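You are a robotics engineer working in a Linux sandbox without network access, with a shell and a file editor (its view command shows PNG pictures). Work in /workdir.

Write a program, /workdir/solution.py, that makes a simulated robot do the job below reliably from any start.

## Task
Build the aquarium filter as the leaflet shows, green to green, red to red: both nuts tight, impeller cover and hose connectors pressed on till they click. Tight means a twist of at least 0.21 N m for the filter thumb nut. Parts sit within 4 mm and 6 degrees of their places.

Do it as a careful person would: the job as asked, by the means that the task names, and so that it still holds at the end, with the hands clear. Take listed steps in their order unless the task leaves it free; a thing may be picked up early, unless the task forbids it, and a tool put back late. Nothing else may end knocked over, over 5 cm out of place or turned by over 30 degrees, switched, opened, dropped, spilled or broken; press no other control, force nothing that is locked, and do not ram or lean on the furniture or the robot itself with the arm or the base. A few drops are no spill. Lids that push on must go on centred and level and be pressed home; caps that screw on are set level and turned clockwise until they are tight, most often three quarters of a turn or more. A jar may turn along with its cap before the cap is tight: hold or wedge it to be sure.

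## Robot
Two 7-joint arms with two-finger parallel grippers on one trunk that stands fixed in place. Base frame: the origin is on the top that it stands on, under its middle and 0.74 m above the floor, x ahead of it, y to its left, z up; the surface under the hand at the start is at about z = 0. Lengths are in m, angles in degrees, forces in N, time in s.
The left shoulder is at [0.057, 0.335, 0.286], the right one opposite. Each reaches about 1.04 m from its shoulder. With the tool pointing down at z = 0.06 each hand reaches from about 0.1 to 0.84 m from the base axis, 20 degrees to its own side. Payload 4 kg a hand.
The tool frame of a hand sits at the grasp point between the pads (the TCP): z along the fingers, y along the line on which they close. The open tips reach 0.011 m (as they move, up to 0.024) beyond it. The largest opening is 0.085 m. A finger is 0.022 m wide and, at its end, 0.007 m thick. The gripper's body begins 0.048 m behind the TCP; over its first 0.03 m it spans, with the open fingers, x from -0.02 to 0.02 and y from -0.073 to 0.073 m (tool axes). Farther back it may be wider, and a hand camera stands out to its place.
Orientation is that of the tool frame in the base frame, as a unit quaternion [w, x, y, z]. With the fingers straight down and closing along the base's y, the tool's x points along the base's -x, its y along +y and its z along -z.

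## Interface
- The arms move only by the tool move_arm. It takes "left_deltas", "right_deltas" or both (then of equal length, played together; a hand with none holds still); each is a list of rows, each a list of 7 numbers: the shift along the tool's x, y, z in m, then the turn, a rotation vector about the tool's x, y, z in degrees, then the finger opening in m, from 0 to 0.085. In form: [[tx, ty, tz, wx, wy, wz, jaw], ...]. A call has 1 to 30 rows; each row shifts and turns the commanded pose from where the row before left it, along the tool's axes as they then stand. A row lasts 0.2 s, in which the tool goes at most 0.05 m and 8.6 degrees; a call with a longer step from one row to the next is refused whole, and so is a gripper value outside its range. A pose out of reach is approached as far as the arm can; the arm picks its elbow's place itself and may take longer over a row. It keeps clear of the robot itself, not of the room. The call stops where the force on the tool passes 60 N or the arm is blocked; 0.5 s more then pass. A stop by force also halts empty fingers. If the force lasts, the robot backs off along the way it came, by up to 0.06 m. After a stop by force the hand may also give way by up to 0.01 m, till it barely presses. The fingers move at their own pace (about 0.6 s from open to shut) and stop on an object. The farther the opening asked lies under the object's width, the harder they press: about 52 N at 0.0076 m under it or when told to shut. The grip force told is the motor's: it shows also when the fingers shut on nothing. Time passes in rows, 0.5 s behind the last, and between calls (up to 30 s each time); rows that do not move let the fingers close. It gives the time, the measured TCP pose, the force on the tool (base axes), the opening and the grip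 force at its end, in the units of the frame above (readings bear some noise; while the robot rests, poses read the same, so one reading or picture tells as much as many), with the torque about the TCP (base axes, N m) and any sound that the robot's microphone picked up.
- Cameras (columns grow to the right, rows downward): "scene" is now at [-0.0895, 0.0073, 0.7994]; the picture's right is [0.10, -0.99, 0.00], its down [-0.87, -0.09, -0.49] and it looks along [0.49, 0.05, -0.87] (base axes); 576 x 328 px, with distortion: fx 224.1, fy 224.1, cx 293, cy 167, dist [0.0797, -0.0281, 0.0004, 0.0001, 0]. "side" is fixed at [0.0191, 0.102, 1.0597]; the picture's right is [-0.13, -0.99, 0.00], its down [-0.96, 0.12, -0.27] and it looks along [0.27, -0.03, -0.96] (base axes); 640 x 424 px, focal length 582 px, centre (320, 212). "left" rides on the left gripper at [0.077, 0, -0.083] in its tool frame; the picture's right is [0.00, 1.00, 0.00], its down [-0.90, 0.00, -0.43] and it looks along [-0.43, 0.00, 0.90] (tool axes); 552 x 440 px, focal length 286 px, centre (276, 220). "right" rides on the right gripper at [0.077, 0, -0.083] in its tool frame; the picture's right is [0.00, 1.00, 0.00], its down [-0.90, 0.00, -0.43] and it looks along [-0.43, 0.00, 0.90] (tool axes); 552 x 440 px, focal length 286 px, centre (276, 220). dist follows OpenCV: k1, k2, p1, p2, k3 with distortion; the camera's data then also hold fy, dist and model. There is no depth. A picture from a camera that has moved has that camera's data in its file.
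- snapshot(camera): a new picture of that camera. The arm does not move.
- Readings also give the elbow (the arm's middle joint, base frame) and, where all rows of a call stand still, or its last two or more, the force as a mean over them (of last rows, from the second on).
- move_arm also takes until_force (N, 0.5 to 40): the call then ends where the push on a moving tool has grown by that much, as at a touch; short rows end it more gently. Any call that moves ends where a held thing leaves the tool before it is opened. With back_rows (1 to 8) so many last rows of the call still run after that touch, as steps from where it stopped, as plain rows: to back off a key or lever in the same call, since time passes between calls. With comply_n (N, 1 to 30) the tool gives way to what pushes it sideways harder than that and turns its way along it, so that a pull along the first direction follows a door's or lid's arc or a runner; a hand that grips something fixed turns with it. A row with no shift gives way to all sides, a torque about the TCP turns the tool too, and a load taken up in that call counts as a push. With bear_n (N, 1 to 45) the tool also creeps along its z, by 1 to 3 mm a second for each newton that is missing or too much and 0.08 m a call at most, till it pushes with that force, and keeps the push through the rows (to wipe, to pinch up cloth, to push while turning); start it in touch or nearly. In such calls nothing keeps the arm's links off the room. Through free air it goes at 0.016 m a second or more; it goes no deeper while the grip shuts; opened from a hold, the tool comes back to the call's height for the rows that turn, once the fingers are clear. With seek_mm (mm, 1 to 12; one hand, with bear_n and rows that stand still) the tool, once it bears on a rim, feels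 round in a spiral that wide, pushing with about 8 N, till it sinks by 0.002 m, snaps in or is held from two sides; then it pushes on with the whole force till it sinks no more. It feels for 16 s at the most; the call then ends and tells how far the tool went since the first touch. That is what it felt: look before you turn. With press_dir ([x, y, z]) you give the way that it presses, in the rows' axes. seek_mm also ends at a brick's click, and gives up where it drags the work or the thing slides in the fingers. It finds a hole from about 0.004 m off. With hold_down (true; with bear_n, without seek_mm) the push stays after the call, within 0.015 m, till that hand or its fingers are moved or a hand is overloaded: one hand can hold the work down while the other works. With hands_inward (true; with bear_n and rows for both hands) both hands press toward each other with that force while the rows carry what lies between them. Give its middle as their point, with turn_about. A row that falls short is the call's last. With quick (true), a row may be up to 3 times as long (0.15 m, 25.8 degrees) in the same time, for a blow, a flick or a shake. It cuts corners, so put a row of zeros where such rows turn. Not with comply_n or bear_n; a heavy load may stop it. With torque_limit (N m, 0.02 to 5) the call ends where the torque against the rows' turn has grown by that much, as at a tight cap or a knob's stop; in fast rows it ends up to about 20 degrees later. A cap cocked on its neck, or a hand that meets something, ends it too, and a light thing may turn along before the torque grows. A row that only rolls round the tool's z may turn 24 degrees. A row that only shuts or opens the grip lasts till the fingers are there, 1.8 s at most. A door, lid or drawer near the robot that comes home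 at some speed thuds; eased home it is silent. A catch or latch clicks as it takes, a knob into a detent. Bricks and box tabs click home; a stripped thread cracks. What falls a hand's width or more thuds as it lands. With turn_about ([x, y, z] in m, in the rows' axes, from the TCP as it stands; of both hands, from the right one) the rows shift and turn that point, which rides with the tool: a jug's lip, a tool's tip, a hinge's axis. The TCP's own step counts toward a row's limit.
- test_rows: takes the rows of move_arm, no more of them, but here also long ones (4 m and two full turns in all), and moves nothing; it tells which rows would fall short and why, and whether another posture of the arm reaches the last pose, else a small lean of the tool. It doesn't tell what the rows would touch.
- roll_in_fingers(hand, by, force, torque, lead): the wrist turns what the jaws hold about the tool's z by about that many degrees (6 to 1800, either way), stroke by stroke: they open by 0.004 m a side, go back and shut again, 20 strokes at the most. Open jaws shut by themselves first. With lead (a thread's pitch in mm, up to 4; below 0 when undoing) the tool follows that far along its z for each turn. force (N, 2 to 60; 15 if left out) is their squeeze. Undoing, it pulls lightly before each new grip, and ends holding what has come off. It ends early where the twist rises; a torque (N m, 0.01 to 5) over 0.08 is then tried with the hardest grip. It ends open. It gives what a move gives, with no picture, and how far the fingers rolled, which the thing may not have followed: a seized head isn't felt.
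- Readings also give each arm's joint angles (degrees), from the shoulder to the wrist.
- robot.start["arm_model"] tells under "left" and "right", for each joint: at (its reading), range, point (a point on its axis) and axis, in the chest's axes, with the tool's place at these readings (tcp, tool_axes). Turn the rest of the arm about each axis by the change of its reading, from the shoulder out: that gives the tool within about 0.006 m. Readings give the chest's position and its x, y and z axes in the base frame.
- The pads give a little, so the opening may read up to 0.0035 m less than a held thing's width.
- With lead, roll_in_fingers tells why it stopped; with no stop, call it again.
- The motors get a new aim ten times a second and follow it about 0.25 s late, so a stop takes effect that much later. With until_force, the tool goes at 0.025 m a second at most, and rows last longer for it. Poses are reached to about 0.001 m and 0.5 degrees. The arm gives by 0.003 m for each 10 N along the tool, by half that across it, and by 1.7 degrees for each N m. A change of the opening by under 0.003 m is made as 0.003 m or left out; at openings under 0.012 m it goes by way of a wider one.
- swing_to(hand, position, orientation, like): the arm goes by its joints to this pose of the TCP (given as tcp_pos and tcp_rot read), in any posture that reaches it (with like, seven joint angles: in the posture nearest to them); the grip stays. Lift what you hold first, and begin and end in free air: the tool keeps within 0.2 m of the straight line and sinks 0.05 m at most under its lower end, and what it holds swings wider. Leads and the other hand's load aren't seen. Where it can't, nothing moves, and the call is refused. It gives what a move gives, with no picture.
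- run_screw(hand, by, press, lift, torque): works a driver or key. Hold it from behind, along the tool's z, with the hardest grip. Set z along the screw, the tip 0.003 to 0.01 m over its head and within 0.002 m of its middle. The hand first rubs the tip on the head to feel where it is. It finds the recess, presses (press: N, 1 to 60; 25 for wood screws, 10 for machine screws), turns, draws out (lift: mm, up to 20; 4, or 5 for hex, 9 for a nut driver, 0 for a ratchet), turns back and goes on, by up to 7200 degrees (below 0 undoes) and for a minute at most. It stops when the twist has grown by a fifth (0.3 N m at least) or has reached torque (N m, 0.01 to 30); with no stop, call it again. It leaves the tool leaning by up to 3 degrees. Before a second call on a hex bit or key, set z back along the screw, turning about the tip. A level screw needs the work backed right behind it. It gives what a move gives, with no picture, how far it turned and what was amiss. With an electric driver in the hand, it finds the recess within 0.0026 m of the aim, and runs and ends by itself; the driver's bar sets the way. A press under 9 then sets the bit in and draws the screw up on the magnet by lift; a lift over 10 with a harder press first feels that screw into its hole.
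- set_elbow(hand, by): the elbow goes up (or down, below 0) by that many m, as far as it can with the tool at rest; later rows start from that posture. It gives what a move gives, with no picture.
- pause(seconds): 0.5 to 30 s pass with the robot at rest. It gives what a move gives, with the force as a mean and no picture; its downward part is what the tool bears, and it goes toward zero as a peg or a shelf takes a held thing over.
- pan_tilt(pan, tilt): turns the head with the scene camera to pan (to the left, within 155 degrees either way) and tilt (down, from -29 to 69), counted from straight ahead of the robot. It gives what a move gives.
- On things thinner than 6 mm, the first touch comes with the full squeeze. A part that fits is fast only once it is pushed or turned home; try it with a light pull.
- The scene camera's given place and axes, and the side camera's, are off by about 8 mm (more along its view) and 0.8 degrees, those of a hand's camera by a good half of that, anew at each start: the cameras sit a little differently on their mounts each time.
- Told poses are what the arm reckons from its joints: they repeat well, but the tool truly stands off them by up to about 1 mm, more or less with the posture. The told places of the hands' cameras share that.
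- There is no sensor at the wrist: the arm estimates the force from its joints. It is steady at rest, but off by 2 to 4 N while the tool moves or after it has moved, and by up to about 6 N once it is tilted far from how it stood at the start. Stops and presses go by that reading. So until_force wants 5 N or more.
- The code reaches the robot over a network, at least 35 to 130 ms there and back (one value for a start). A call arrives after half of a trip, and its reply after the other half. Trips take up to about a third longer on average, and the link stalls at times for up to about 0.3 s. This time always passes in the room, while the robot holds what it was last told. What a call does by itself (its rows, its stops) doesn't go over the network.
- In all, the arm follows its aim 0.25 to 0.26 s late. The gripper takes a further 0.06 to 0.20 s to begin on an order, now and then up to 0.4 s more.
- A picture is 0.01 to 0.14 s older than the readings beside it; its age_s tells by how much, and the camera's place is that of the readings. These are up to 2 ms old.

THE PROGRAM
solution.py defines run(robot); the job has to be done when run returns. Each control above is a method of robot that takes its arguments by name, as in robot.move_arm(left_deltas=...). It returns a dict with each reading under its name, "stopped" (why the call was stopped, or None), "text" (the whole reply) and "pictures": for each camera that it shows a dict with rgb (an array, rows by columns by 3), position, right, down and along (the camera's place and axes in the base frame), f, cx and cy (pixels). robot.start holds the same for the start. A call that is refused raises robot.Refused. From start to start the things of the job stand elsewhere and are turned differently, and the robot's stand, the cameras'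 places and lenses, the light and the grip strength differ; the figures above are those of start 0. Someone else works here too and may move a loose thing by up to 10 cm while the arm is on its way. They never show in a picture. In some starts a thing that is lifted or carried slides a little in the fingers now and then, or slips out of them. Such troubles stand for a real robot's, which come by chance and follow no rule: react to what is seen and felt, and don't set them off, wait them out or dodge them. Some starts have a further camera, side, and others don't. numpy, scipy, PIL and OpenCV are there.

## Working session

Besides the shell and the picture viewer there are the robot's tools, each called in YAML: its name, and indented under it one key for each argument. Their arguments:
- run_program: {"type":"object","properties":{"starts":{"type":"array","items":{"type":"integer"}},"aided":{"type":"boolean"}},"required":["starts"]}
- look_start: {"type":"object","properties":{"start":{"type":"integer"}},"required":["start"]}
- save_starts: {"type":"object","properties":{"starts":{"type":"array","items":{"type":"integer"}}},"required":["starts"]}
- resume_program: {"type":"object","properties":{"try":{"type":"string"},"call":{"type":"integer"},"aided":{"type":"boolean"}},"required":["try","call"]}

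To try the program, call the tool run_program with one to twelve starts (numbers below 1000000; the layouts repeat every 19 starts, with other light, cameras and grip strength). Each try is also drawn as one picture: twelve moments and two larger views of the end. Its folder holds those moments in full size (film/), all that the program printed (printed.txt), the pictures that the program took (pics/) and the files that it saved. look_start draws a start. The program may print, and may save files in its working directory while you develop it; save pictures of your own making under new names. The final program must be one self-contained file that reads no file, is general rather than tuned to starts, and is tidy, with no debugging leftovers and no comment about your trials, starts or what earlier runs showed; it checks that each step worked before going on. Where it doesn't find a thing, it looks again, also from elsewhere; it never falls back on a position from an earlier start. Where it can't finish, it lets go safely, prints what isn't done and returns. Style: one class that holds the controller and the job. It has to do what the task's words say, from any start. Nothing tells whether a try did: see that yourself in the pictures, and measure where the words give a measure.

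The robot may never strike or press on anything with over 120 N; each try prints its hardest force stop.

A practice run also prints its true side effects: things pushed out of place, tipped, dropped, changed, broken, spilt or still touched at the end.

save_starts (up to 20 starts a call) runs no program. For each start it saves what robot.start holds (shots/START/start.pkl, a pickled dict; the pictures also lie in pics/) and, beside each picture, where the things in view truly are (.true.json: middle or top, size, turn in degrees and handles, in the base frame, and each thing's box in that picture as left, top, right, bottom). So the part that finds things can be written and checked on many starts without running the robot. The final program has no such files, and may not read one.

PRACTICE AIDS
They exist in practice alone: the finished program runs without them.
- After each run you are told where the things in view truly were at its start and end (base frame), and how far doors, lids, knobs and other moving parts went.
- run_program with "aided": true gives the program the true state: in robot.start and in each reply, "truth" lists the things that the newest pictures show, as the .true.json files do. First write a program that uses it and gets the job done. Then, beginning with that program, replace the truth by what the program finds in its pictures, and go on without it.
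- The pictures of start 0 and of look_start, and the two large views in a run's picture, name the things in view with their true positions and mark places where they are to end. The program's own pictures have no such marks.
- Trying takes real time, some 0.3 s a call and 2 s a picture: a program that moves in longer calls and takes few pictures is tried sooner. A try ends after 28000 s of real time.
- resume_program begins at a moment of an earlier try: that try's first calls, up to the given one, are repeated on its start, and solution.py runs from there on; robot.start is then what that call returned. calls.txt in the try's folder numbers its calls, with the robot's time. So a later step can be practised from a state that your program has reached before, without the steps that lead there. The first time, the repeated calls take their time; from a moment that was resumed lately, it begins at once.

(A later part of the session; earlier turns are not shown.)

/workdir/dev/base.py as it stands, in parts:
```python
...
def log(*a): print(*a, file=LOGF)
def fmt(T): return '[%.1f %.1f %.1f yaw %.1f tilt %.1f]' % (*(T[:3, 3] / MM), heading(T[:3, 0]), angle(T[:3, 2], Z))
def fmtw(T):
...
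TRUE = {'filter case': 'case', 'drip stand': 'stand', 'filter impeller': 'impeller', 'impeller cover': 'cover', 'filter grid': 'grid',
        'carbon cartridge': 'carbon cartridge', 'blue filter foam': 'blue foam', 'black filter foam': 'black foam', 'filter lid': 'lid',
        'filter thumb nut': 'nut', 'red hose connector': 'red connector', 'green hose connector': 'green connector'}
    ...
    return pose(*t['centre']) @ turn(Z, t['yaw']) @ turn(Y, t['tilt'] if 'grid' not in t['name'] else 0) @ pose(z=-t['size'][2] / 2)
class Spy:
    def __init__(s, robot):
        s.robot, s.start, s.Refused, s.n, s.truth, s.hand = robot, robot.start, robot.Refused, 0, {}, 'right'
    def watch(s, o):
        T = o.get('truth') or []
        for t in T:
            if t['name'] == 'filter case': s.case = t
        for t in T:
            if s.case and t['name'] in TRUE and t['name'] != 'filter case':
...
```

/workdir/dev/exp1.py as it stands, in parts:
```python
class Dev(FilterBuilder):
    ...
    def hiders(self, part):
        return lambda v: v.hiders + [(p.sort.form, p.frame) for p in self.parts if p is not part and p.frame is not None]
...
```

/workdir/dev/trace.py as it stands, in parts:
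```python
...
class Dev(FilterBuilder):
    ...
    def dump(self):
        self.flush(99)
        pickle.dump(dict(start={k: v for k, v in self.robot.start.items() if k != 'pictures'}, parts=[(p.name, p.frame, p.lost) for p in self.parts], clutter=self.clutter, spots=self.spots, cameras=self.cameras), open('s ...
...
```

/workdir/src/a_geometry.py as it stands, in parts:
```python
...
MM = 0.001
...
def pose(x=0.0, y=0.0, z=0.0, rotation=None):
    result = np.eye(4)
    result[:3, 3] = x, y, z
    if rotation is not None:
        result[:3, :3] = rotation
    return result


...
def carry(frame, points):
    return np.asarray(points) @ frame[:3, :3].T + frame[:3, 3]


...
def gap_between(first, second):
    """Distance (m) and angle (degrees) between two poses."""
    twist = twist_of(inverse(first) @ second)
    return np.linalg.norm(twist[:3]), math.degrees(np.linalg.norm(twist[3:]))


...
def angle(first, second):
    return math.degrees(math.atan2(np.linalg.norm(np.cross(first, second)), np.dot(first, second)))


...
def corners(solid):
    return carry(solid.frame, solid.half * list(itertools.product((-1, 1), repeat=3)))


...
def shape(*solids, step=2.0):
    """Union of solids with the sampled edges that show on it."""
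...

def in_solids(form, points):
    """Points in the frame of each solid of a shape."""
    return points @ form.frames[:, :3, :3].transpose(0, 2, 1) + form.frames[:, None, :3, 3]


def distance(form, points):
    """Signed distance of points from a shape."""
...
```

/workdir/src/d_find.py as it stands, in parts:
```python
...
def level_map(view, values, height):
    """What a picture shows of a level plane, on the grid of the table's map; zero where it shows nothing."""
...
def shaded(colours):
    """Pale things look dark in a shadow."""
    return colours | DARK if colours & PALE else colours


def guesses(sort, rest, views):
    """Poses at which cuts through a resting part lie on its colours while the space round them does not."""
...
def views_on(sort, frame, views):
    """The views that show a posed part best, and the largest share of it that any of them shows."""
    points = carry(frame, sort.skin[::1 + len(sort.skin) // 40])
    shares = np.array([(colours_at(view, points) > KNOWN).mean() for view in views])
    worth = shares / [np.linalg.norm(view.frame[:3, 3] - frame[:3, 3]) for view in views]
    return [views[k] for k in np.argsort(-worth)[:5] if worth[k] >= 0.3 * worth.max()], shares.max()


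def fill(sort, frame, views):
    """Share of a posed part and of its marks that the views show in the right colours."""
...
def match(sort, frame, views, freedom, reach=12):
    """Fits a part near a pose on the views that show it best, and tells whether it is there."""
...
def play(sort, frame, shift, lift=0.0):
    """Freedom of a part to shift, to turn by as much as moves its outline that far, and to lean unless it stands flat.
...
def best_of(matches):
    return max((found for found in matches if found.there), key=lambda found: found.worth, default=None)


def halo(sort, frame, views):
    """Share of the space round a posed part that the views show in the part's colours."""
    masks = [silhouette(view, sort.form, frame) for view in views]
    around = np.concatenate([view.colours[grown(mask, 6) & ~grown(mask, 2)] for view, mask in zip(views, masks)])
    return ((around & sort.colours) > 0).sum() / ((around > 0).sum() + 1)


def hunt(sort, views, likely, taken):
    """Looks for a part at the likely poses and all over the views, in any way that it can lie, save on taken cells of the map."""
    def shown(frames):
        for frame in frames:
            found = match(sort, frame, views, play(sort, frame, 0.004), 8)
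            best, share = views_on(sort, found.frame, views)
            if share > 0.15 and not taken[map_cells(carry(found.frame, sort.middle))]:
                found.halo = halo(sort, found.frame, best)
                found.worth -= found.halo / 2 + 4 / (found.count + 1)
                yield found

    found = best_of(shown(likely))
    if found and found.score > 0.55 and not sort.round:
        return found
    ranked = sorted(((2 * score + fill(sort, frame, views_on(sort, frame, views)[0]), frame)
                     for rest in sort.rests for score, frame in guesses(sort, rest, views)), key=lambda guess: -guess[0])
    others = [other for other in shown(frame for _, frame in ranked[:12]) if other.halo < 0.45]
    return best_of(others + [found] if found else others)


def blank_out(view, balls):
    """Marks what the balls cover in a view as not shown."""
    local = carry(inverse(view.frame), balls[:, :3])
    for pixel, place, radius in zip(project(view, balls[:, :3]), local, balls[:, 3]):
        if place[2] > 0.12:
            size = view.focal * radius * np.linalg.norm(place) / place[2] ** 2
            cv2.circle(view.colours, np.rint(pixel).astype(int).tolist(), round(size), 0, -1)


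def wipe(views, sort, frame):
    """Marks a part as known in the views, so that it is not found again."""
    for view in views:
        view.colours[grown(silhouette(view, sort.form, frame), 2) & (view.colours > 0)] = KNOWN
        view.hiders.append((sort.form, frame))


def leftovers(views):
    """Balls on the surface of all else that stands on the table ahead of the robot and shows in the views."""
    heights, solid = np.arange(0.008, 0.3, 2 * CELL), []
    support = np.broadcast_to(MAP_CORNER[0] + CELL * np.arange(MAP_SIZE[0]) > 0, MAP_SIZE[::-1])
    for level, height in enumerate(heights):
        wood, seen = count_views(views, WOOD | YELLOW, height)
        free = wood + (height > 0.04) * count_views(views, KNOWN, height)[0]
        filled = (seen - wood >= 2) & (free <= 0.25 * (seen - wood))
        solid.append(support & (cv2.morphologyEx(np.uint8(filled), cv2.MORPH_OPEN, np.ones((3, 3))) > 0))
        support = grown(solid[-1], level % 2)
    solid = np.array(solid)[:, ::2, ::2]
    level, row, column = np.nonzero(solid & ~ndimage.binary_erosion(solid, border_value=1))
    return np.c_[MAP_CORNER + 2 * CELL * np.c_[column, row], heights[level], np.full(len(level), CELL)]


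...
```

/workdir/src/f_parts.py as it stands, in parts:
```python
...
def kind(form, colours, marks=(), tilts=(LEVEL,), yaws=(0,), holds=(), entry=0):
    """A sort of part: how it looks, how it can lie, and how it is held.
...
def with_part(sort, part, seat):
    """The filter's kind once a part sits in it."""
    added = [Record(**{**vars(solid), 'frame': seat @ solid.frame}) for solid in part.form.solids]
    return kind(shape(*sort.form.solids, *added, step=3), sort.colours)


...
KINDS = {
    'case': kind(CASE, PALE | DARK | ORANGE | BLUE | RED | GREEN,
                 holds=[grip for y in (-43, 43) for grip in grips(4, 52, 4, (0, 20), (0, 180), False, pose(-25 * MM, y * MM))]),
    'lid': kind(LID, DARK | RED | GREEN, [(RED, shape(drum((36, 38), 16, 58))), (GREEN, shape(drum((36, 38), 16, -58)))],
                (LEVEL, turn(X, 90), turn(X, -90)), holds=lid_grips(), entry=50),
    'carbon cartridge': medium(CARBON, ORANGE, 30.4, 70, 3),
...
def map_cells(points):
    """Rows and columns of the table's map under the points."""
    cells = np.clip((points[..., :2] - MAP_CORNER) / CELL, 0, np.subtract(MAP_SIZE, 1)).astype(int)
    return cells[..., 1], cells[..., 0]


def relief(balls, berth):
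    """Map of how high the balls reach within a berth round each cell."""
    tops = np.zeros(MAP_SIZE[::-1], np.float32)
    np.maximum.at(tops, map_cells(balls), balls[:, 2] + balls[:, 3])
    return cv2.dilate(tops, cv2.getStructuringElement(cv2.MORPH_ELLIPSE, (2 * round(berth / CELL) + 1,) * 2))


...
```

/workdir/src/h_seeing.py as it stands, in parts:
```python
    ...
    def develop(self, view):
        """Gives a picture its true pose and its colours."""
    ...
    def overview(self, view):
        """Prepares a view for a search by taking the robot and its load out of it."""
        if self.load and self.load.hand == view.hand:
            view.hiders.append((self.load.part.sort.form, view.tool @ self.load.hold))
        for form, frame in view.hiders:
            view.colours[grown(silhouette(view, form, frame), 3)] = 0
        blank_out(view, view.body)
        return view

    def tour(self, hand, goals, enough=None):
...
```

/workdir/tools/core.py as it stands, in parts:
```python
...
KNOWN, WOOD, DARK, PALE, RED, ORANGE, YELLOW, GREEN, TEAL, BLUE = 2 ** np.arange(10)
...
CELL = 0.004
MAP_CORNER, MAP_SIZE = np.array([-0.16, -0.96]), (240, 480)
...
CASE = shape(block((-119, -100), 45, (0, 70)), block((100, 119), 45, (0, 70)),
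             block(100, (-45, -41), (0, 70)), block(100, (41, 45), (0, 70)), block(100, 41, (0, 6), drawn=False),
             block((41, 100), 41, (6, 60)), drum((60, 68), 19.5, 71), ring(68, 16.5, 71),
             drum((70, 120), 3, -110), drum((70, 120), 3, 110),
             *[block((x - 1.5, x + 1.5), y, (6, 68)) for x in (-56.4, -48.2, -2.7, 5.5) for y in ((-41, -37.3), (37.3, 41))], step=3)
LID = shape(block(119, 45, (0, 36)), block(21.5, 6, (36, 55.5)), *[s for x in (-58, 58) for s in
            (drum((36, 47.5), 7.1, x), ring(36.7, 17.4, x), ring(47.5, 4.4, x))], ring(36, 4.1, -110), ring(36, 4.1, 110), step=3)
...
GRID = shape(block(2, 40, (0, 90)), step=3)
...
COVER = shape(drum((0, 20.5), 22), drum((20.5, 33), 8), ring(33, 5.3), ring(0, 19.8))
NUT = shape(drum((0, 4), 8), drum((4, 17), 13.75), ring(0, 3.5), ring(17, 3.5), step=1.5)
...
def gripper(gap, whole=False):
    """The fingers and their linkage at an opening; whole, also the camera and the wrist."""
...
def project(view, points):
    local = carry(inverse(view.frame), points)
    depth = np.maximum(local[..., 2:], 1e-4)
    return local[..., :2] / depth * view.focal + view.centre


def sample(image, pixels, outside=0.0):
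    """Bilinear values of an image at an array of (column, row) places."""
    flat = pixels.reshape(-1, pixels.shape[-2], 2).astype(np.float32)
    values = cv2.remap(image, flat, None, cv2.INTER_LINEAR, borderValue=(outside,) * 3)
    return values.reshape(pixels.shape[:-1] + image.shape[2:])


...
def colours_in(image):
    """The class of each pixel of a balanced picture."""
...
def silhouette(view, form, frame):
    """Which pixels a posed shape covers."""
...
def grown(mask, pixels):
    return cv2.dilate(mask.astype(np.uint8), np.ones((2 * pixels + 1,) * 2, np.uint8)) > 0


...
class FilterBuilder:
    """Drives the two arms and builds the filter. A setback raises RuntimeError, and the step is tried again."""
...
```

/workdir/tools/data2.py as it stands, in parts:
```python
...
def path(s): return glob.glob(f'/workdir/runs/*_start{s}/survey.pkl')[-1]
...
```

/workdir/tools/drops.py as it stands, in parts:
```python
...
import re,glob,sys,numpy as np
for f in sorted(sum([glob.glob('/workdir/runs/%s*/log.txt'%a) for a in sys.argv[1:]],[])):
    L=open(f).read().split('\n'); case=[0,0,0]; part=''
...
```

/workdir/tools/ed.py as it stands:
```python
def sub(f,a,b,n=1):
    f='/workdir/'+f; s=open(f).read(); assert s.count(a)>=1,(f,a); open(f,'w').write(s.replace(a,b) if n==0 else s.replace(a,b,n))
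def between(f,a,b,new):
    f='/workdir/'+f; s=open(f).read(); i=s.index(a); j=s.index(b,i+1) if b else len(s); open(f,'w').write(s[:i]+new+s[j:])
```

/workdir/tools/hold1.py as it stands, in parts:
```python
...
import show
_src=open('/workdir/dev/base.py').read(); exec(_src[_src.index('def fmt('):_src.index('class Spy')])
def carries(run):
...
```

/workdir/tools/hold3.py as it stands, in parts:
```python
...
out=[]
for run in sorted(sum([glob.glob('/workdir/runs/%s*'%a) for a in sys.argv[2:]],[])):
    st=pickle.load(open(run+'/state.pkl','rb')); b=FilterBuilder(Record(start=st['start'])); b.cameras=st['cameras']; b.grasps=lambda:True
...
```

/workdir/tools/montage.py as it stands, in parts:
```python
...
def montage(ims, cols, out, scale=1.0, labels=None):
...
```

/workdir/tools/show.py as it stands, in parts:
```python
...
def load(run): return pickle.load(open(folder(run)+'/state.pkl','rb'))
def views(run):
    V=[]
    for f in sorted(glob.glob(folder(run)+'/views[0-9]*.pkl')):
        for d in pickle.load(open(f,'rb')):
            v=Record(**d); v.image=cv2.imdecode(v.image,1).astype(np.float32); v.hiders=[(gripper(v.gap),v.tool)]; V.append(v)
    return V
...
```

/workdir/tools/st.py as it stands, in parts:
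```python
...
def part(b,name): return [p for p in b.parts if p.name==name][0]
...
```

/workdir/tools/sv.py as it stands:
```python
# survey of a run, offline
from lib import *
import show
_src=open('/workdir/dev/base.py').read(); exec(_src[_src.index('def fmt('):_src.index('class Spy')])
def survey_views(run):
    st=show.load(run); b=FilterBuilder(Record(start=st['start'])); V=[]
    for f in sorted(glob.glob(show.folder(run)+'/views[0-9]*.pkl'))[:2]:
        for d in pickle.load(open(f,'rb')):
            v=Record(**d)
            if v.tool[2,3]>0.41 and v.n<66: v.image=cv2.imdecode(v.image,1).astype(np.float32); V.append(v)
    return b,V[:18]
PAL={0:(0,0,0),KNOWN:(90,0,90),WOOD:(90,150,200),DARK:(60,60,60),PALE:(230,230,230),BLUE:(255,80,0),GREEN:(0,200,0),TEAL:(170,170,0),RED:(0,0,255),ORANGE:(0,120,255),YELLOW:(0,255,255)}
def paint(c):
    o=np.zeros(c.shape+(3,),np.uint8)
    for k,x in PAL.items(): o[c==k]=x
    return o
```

View /workdir/view/a.png

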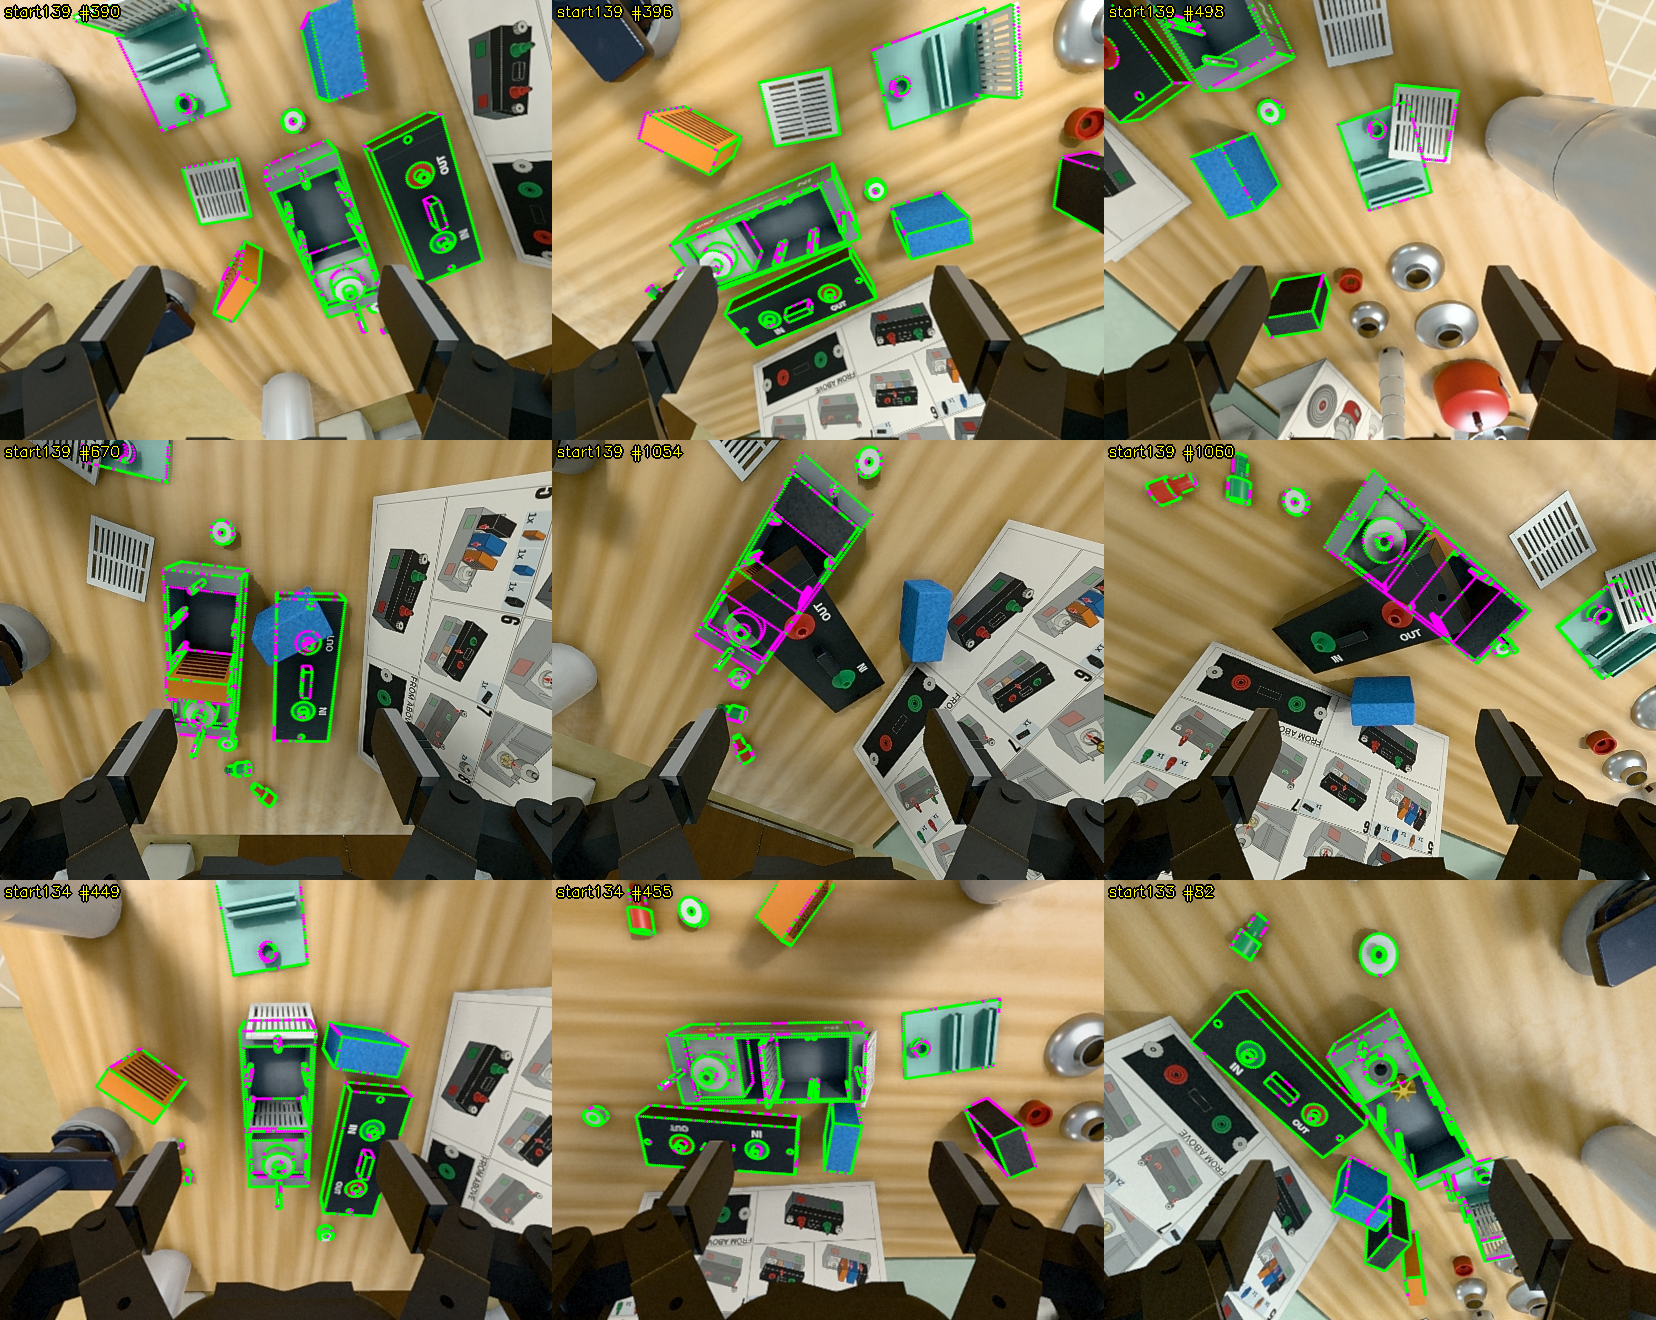

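```bash
cd /workdir/tools && cat hunt1.py st.py && cat > white1.py <<'E'
from lib import *
import show
for run in sorted(glob.glob('/workdir/runs/02[678]*')):
    f=sorted(glob.glob(run+'/views[0-9]*.pkl'))[:2]; st=pickle.load(open(run+'/state.pkl','rb')); vals={}
    for d in sum([pickle.load(open(x,'rb')) for x in f],[]):
        v=Record(**d); v.image=cv2.imdecode(v.image,1).astype(np.float32)
        if not hasattr(v,'frame') or len(v.notes)<5: continue
        im=v.image*st['cameras'][v.hand].balance; col=colours_in(im); val=im.max(2)/255; g=grown(silhouette(v,gripper(v.gap),v.tool),3)
        for form,frame in v.notes:
            name={len(CASE.edges):'case',len(COVER.edges):'cover',len(NUT.edges):'nut',len(GRID.edges):'grid',len(LID.edges):'lid'}.get(len(form.edges))
            if name: m=(silhouette(v,form,frame)>0)&~g; vals.setdefault(name,[]).append(np.where(col[m]==PALE,val[m],0))
    print(run[-12:],' '.join('%s %s'%(k,np.percentile(np.concatenate(x),[50,90,98] if k in('case','lid') else [25,50,75]).round(2).tolist()) for k,x in sorted(vals.items())))
E
python3 white1.py
```

```text
# hunt for one part in given views of a run: hunt1.py RUN name n0 n1
from st import *
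run,name,n0,n1=sys.argv[1],sys.argv[2],int(sys.argv[3]),int(sys.argv[4])
b=final(run); V=[v for v in show.views(run) if n0<=v.n<=n1]; V=[b.overview(b.develop(v)) for v in V]
for form,frame in V[0].notes:
    if len(form.solids)!=len(KINDS[name].form.solids) or np.abs(form.corners-KINDS[name].form.corners).max()>1e-6: wipe(V,Record(form=form),frame)
T=[t for v in V for t in v.truth or [] if name.split()[0] in t['name']]; print({(tuple(t['centre']),t['tilt']) for t in T})
_m=core.match; sort=KINDS[name]
def spy(s,frame,views,*a):
    f=_m(s,frame,views,*a); print('  ',fmt(f.frame),(carry(f.frame,s.middle)/MM).round(0),'score %.2f fill %.2f n %d halo %.2f'%(f.score,f.fill,f.count,halo(sort,f.frame,views_on(sort,f.frame,V)[0]))); return f
core.match=spy; f=hunt(sort,V,[],relief(b.clutter,CELL)); print(f and fmt(f.frame))
# builder in the final state of a run
from sv import *
def final(run):
    st=show.load(run); b=FilterBuilder(Record(start=st['start'])); b.clutter,b.spots,b.cameras=st['clutter'],st['spots'],st['cameras']
    left=list(st['parts']); keep=[]
    for p in b.parts:
        k=next((k for k,q in enumerate(left) if q[0]==p.name),None)
        if k is not None: _,p.frame,p.lost=left.pop(k); keep.append(p)
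    b.parts=keep; return b
def part(b,name): return [p for p in b.parts if p.name==name][0]
def why(b,p,top=10,grips=None):
    print(p.name,fmt(p.frame)); rows=[]
    for grip in grips or p.sort.grips:
        for k,t in enumerate([p.frame@t@grip.frame for t in p.sort.twins[:1 if grip.rough else None]]):
            if not points_down(t): continue
            t2=raised(t,max(0,MM-lowest(gripper(grip.width),t))); whole=gripper(min(OPEN,grip.width+.008),True)
            if lowest(whole,t2)<0: continue
            fr=[raised(t2,h) for h in (0,.02,.05,.1,.17)]; P=min((clearance(whole,fr,balls_on(q)).min(),q.name) for q in b.standing(p)); C=clearance(whole,fr,b.clutter).min()
            for h in HANDS:
                c=b.stances(h,[t2],0.17)[1].min(); c0=b.stances(h,[t2],0.08)[1].min()
                r=dict(parts=P,clutter=(C,''),body0=(clearance(whole,fr[:3],b.body(h)).min(),''),body=(clearance(whole,fr,b.body(h)).min(),''))
                rows.append((min(r['parts'][0],r['clutter'][0],r['body0'][0])-(0.02 if c0>20 else 0),h[0],grip.lean,'w%.0f'%(grip.width/MM),'toolz',t2[:3,2].round(2),'x',t2[:3,0].round(1),'cost %.1f %.1f'%(c0,c),{a:(round(x/MM),n) if n else round(x/MM) for a,(x,n) in r.items()}))
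    for r in sorted(rows,key=lambda r:-r[0])[:top]: print('  ',*r[1:])
026_start105 case [0.0, 0.82, 1.06] cover [0.46, 0.66, 0.77] grid [0.0, 0.52, 0.69] lid [0.0, 0.0, 0.62] nut [0.53, 0.91, 1.09]
026_start107 case [0.0, 0.64, 0.82] cover [0.55, 0.76, 1.0] grid [0.34, 0.56, 0.75] lid [0.0, 0.0, 0.61] nut [0.56, 0.91, 1.1]
026_start109 case [0.0, 0.72, 0.92] cover [0.62, 0.82, 0.97] grid [0.41, 0.57, 0.72] lid [0.0, 0.0, 0.63] nut [0.6, 0.86, 0.96]
026_start110 case [0.0, 0.71, 0.99] cover [0.37, 0.6, 0.77] grid [0.0, 0.5, 0.66] lid [0.0, 0.0, 0.57] nut [0.64, 0.87, 1.05]
026_start111 case [0.42, 0.82, 1.0] cover [0.6, 0.82, 0.97] grid [0.0, 0.54, 0.83] lid [0.0, 0.42, 0.69] nut [0.61, 0.89, 1.02]
026_start112 case [0.0, 0.67, 0.87] cover [0.39, 0.77, 0.95] grid [0.37, 0.51, 0.7] lid [0.0, 0.44, 0.67] nut [0.71, 0.92, 1.0]
026_start113 case [0.0, 0.7, 0.93] cover [0.59, 0.79, 0.95] grid [0.0, 0.55, 0.71] lid [0.0, 0.0, 0.54] nut [0.63, 0.9, 1.05]
026_start117 case [0.0, 0.63, 0.81] cover [0.52, 0.79, 0.95] grid [0.0, 0.55, 0.77] lid [0.0, 0.0, 0.57] nut [0.55, 0.79, 0.95]
027_start119 case [0.33, 0.86, 1.08] cover [0.49, 0.78, 0.9] grid [0.0, 0.47, 0.61] lid [0.0, 0.0, 0.67] nut [0.58, 0.9, 1.14]
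027_start120 case [0.0, 0.69, 0.87] cover [0.46, 0.57, 0.72] grid [0.0, 0.54, 0.77] lid [0.0, 0.0, 0.55] nut [0.56, 0.81, 0.91]
027_start121 case [0.0, 0.68, 0.87] cover [0.51, 0.65, 0.8] grid [0.0, 0.51, 0.62] lid [0.0, 0.0, 0.49] nut [0.64, 0.85, 0.94]
027_start122 case [0.37, 0.83, 1.11] cover [0.56, 0.79, 0.94] grid [0.0, 0.47, 0.62] lid [0.0, 0.0, 0.65] nut [0.58, 0.95, 1.07]
027_start123 case [0.0, 0.72, 0.93] cover [0.58, 0.85, 0.96] grid [0.38, 0.54, 0.68] lid [0.0, 0.0, 0.58] nut [0.55, 0.86, 0.98]
027_start128 case [0.0, 0.71, 0.92] cover [0.66, 0.83, 0.97] grid [0.39, 0.54, 0.75] lid [0.0, 0.38, 0.61] nut [0.61, 0.85, 0.96]
028_start133 case [0.0, 0.64, 0.79] cover [0.52, 0.73, 0.88] grid [0.0, 0.52, 0.73] lid [0.0, 0.0, 0.47] nut [0.61, 0.86, 1.04]
028_start134 case [0.0, 0.67, 0.84] cover [0.53, 0.71, 0.87] grid [0.41, 0.6, 0.77] lid [0.0, 0.0, 0.53] nut [0.56, 0.87, 1.05]
028_start136 case [0.0, 0.63, 0.79] cover [0.57, 0.76, 0.94] grid [0.41, 0.6, 0.8] lid [0.0, 0.0, 0.56] nut [0.57, 0.74, 0.93]
028_start139 case [0.0, 0.64, 0.85] cover [0.44, 0.53, 0.67] grid [0.0, 0.53, 0.74] lid [0.0, 0.0, 0.48] nut [0.54, 0.83, 0.92]
```

```bash
cd /workdir && python3 - <<'E'
import sys; sys.path.insert(0,'/workdir/tools')
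from ed import *
between('src/d_find.py','def hunt(','def blank_out','''def signs(view, sort):
    """How much each pixel speaks for a part: most where it has the part's colour and nothing known accounts for that."""
    shown = view.plain & shaded(sort.colours)
    strange = cv2.morphologyEx(np.uint8((shown & ~view.usual) > 0), cv2.MORPH_CLOSE, np.ones((5, 5)))
    return np.float32(np.select([strange > 0, (shown > 0) | (view.plain == 0), view.colours == KNOWN], [1, 0, -0.3], -1))


def lumps(sort, views, taken):
    """Places over the taken cells of the map at which the views agree on a lump of a part's colour and size."""
    heights, size, levels = np.arange(0.006, 0.17, 2 * CELL), round(sort.size / CELL) | 1, []
    for height in heights:
        shown = np.array([level_map(view, view.signs, height) for view in views])
        votes = np.maximum(shown.sum(0) / ((shown != 0).sum(0) + 1), 0) ** 2
        levels.append((cv2.blur(votes, (size, size)) - cv2.blur(votes, (3 * size, 3 * size))) * (taken < height))
    best = np.max(levels, 0)
    peaks = np.argwhere((best == cv2.dilate(best, np.ones((2 * size + 1,) * 2))) & (best > 0.03))
    return [np.r_[MAP_CORNER + CELL * np.array([column, row]), heights[np.argmax([level[row, column] for level in levels])]]
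            for row, column in sorted(peaks, key=lambda peak: -best[tuple(peak)])[:5]]


def tumbles(sort, views, place):
    """Poses near a place, turned in any way, at which a part's outline holds the most signs of it; each with its score."""
    rng = np.random.default_rng(0)
    points, normals = facets(sort.form, rng, 110)

    def rate(turns, places):
        inside, outward = (points - sort.middle) @ turns + places[:, None], normals @ turns
        score = 20 * np.minimum(inside[..., 2].min(1), 0)
        for view in views:
            sight = view.frame[:3, 3] - place
            facing = np.abs(outward @ sight) / np.linalg.norm(sight)
            within, beyond = (sample(view.signs, project(view, inside + out * outward)) for out in (0, 0.005))
            score += (within * facing - beyond * (1 - facing) ** 4).mean(1) / len(views)
        return score

    turns, places = Rotation.random(3000, rng).as_matrix(), place + 0.2 * sort.size * rng.normal(size=(3000, 3))
    best = np.argsort(-rate(turns, places))[:40]
    for spread in np.geomspace(0.3, 0.04, 10):
        steps = spread * rng.normal(size=(40, 24, 6)) * (np.arange(24) > 0)[:, None]
        turns = (turns[best, None] @ Rotation.from_rotvec(steps[..., :3].reshape(-1, 3)).as_matrix().reshape(40, 24, 3, 3)).reshape(-1, 3, 3)
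        places = (places[best, None] + 0.5 * sort.size * steps[..., 3:]).reshape(-1, 3)
        scores = rate(turns, places)
        best = scores.reshape(40, 24).argmax(1) + 24 * np.arange(40)
    return [(scores[k], pose(*places[k], turns[k].T) @ pose(*-sort.middle)) for k in best]


def alike(sort, first, second):
    """Whether a part looks much the same at two poses."""
    return (np.linalg.norm(carry(first, sort.middle) - carry(second, sort.middle)) < 0.008
            and min(gap_between(first, second @ twin)[1] for twin in sort.twins) < (32 if sort.round else 12))


def odd_guesses(sort, views, taken):
    """The likeliest poses of a part that leans on something or lies on top of it."""
    for view in views:
        view.signs = cv2.GaussianBlur(signs(view, sort), (0, 0), 1)
    ranked, chosen = [], []
    for place in lumps(sort, views, taken):
        ranked += tumbles(sort, views_on(sort, pose(*place - sort.middle), views)[0], place)
    for _, frame in sorted(ranked, key=lambda guess: -guess[0]):
        if len(chosen) < 20 and not any(alike(sort, frame, other) for other in chosen):
            chosen.append(frame)
    return chosen


def hunt(sort, views, likely, taken):
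    """Looks for a part at the likely poses and all over the views, in any way that it can lie, save on taken cells of the map."""
    def shown(frames):
        for frame in frames:
            found = match(sort, frame, views, play(sort, frame, 0.004), 8)
            best, share = views_on(sort, found.frame, views)
            if share > 0.15 and not taken[map_cells(carry(found.frame, sort.middle))]:
                found.halo = halo(sort, found.frame, best)
                found.worth -= found.halo / 2 + 4 / (found.count + 1)
                yield found

    found = best_of(shown(likely))
    if found and found.score > 0.55 and not sort.round:
        return found
    ranked = sorted(((2 * score + fill(sort, frame, views_on(sort, frame, views)[0]), frame)
                     for rest in sort.rests for score, frame in guesses(sort, rest, views)), key=lambda guess: -guess[0])
    others = [other for other in shown(frame for _, frame in ranked[:12]) if other.halo < 0.45]
    return best_of(others + [found] if found else others)


''')
between('src/d_find.py','def wipe(','def leftovers','''def wipe(views, sort, frame):
    """Marks a part as known in the views, so that it is not found again, and notes the colours that it accounts for."""
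    for view in views:
        mask = grown(silhouette(view, sort.form, frame), 2) & (view.plain > 0)
        colours, counts = np.unique(view.plain[mask] & sort.colours, return_counts=True)
        view.colours[mask] = KNOWN
        view.usual[mask] |= colours[counts > 0.2 * mask.sum()].sum().astype(np.uint16)
        view.hiders.append((sort.form, frame))


''')
sub('src/a_geometry.py','def in_solids','''def facets(form, rng, count):
    """So many points spread evenly over a shape's surface, and its normals there."""
    points = rng.uniform(form.corners.min(0) - MM, form.corners.max(0) + MM, (200 * count, 3))
    points = points[np.abs(distance(form, points)) < 0.7 * MM]
    chosen, gaps = [], np.full(len(points), np.inf)
    for _ in range(count):
        chosen.append(points[gaps.argmax()])
        gaps = np.minimum(gaps, np.linalg.norm(points - chosen[-1], axis=1))
    normals = np.transpose([distance(form, chosen + MM * axis) - distance(form, chosen - MM * axis) for axis in (X, Y, Z)])
    return np.array(chosen), normals / (np.linalg.norm(normals, axis=1, keepdims=True) + 1e-9)


def in_solids''')
sub('src/h_seeing.py','''        blank_out(view, view.body)
''','''        blank_out(view, view.body)
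        view.plain, view.usual = view.colours.copy(), np.zeros_like(view.colours)
''')
sub('src/f_parts.py',"kind(shape(*sort.form.solids, *added, step=3), sort.colours)","kind(shape(*sort.form.solids, *added, step=3), sort.colours | part.colours)")
sub('src/f_parts.py',"kind(CASE, PALE | DARK | ORANGE | BLUE | RED | GREEN,","kind(CASE, PALE | DARK,")
E
cat > tools/odd0.py <<'E'
# builds the dataset of looks after drops: odd0.py RUNS -> /workdir/data/odd/<run>_<n>.pkl
from lib import *
import re
_src=open('/workdir/dev/base.py').read(); exec(_src[_src.index('def fmt('):_src.index('class Spy')])
os.makedirs('/workdir/data/odd',exist_ok=True)
for run in sorted(sum([glob.glob('/workdir/runs/%s*'%a) for a in sys.argv[1:]],[])):
    st=pickle.load(open(run+'/state.pkl','rb')); D=sum([pickle.load(open(f,'rb')) for f in sorted(glob.glob(run+'/views[0-9]*.pkl'))],[])
    drops=[(m[1],int(m[2])) for m in re.finditer(r'^DROP (.*?) #(\d+)',open(run+'/log.txt').read(),re.M)]
    for name,n in drops:
        V=[d for d in D if d['n']>n and 'frame' in d]; 
        if not V or not V[0]['notes']: continue
        V=[d for d in V[:18] if len(d['notes'])==len(V[0]['notes']) and np.array_equal(d['notes'][0][1],V[0]['notes'][0][1])]
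        known=[]
        for form,frame in V[0]['notes']:
            k=[k for k,s in KINDS.items() if s.form.corners.shape==form.corners.shape and np.abs(s.form.corners-form.corners).max()<1e-6]
            known.append((k[0] if k else 'case',form,frame))
        still=[f for k,f,l in V[0]['state'] if k==name and not l]
        known=[q for q in known if q[0]!=name or any(np.linalg.norm((f-q[2])[:3,3])<0.01 for f in still)]
        before=[t['centre'] for d in D if n-400<d['n']<n for t in d['truth'] or [] if TRUE.get(t['name'])==name]
        T=[t for d in V for t in d['truth'] if TRUE.get(t['name'])==name and not any(np.linalg.norm(carry(f,KINDS[name].middle)-t['centre'])<0.01 for f in still)]
        T.sort(key=lambda t:sum(np.linalg.norm(np.subtract(c,t['centre']))<0.003 for c in before))
        pickle.dump(dict(name=name,views=[{k:x for k,x in d.items() if k not in('notes','truth','state')} for d in V],known=known,truth=T[0] if T else None,seated=[k for k in KINDS if k not in [q[0] for q in V[0]['state']]],
            **{k:st[k] for k in ('start','clutter','spots','cameras')}),open('/workdir/data/odd/%s_%04d.pkl'%(run.split('/')[-1].replace('start',''),n),'wb'))
E
cat > tools/odd.py <<'E'
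from lib import *
import time
_src=open('/workdir/dev/base.py').read(); exec(_src[_src.index('def fmt('):_src.index('class Spy')])
def case(f):
    d=pickle.load(open(f,'rb')); b=FilterBuilder(Record(start=d['start'])); b.clutter,b.spots,b.cameras=d['clutter'],d['spots'],d['cameras']; b.clutter=b.clutter[b.clutter[:,3]<0.01]
    mk=lambda n,s,f,l:Record(name=n,sort=s,frame=f,lost=l,vague=False,fast=False,rolled=0)
    col=functools.reduce(lambda a,k:a|KINDS[k].colours,d['seated'],PALE|DARK)
    b.parts=[mk(n,KINDS[n] if n!='case' or len(form.solids)==len(CASE.solids) else kind(form,col),fr,False) for n,form,fr in d['known']]; b.filter=b.parts[0]
    V=[Record(**v) for v in d['views']]
    for v in V: v.image=cv2.imdecode(v.image,1).astype(np.float32); b.overview(b.develop(v))
    for p in b.parts: wipe(V,p.sort,p.frame)
    p=mk(d['name'],KINDS[d['name']],V[0].tool,True); b.parts.append(p)
    return b,p,V,d['truth']
def files(args): return sorted(sum([glob.glob('/workdir/data/odd/%s*'%a) for a in args or ['']],[]))
def err(p,frame,t):
    if not t: return 999,'no truth'
    e=np.linalg.norm(carry(frame,p.sort.middle)-t['centre'])/MM; a=angle(frame[:3,2],Z); da=min(abs(a-t['tilt']),abs(180-a-t['tilt']) if len(p.sort.form.solids)==1 else 999)
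    return e+da/2,'err %.1f tilt %.0f/%d'%(e,a,t['tilt'])
E
cat > tools/odd1.py <<'E'
from odd import *
for f in files(sys.argv[1:]):
    b,p,V,t=case(f); t0=time.process_time(); taken=relief(b.clutter,CELL); G=odd_guesses(p.sort,V,taken); t1=time.process_time()
    L=lumps(p.sort,V,taken); E=[err(p,g,t) for g in G]; k=int(np.argmin([e[0] for e in E])) if E else None
    print(f[-16:-4],p.name[:8],len(V),'lumps',[round(np.linalg.norm(l-t['centre'])/MM) for l in L] if t else '','best',k,'of',len(G),E and E[k][1],'%.1fs'%(t1-t0),flush=True)
E
cd tools && export OMP_NUM_THREADS=1 && python3 odd0.py 028 && python3 odd1.py
```

```text
028_133_0075 impeller 4 lumps [300, 265, 321, 12, 251] best 12 of 20 err 262.2 tilt 22/0 1.7s
028_134_0126 impeller 4 lumps [349, 310, 16, 419, 330] best 1 of 20 err 342.1 tilt 105/0 2.0s
028_134_0189 cover 8 lumps [21, 252, 331, 145, 287] best 2 of 20 err 4.0 tilt 165/138 2.9s
028_134_0372 grid 4 lumps [144, 324, 146, 286, 254] best 14 of 20 err 266.1 tilt 101/0 2.5s
028_134_0442 grid 4 lumps [305, 235, 264, 277, 472] best 3 of 20 err 263.1 tilt 130/16 1.8s
028_134_0627 carbon c 4 lumps [17] best 18 of 20 err 1.2 tilt 67/0 0.6s
028_134_0691 blue foa 4 lumps [10] best 11 of 20 err 14.6 tilt 6/0 0.7s
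028_134_0757 black fo 4 lumps [4, 262, 376, 460, 131] best 12 of 20 err 4.6 tilt 77/11 2.2s
028_136_0074 impeller 4 lumps [168, 141, 208, 10, 271] best 3 of 20 err 137.6 tilt 86/76 1.9s
028_136_0162 cover 4 lumps [21, 375, 305, 319, 335] best 1 of 20 err 4.1 tilt 168/138 1.9s
028_136_0304 grid 4 lumps [101, 225, 288, 358, 410] best 7 of 20 err 72.3 tilt 121/107 2.1s
028_136_0495 grid 4 lumps [307, 539, 446, 535, 376] best 5 of 20 err 294.3 tilt 31/0 2.8s
028_136_0562 carbon c 4 lumps [18, 384, 459, 462, 464] best 19 of 20 err 404.8 tilt 47/0 1.5s
028_136_0654 blue foa 4 lumps [33] best 6 of 11 err 4.0 tilt 77/106 0.7s
028_136_1121 black fo 4 lumps [26, 321, 289] best 10 of 20 err 6.9 tilt 86/90 0.9s
028_136_1186 lid 4 lumps [25, 25, 26, 27, 28] best 6 of 20 err 6.0 tilt 6/0 2.7s
028_136_1267 nut 8 lumps [13, 245, 295, 241, 372] best 1 of 20 err 1.7 tilt 12/0 2.4s
028_136_1347 nut 8 lumps [139, 12, 298, 261, 272] best 16 of 18 err 4.8 tilt 18/0 3.4s
028_136_1476 red conn 8 lumps [220, 18, 18, 155, 272] best 7 of 20 err 3.1 tilt 6/0 3.3s
028_139_0075 impeller 4 lumps [8, 290, 266, 390, 408] best 18 of 20 err 2.2 tilt 72/76 1.7s
028_139_0215 cover 4 lumps [11, 433, 390, 269, 176] best 9 of 20 err 169.5 tilt 66/76 1.7s
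028_139_0383 grid 4 lumps [20, 346, 384, 470, 345] best 0 of 20 err 2.1 tilt 90/90 2.3s
028_139_0491 grid 4 lumps [145, 318, 220, 25, 316] best 11 of 20 err 144.4 tilt 83/109 2.3s
028_139_0600 carbon c 4 lumps [17] best 6 of 18 err 5.4 tilt 4/0 0.7s
028_139_0663 blue foa 4 lumps [13] best 9 of 20 err 2.8 tilt 106/0 0.5s
028_139_0984 black fo 4 lumps [8, 9, 259, 373, 236] best 15 of 20 err 7.7 tilt 113/0 1.7s
028_139_1047 lid 4 lumps [53, 271, 450, 348] best 14 of 20 err 16.2 tilt 17/25 2.1s
```

```bash
cd /workdir/tools && cat > odd2.py <<'E'
from odd import *
ims=[];lab=[]
for f in [files([a])[0] for a in sys.argv[1:]]:
    b,p,V,t=case(f); taken=relief(b.clutter,CELL); G=odd_guesses(p.sort,V,taken); L=lumps(p.sort,V,taken)
    for v in V[:4]:
        im=np.clip(v.image[...,::-1]*0.5,0,255); im[...,1]+=127*np.maximum(v.signs,0); im[...,2]+=60*np.maximum(-v.signs,0); im=np.ascontiguousarray(im.astype(np.uint8))
        for k,l in enumerate(L): cv2.putText(im,str(k),np.int32(project(v,l)).tolist(),0,0.8,(255,255,255),2)
        if G: cv2.drawContours(im,cv2.findContours(silhouette(v,p.sort.form,G[0]),0,1)[0],-1,(255,0,255),1)
        ims.append(im); lab.append(f[-12:-4])
montage(ims,4,'/workdir/view/a.png',0.75,lab)
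E
python3 odd2.py 028_134_0442 028_134_0126 028_139_0663 028_134_0627
```

```text
(no output)
```

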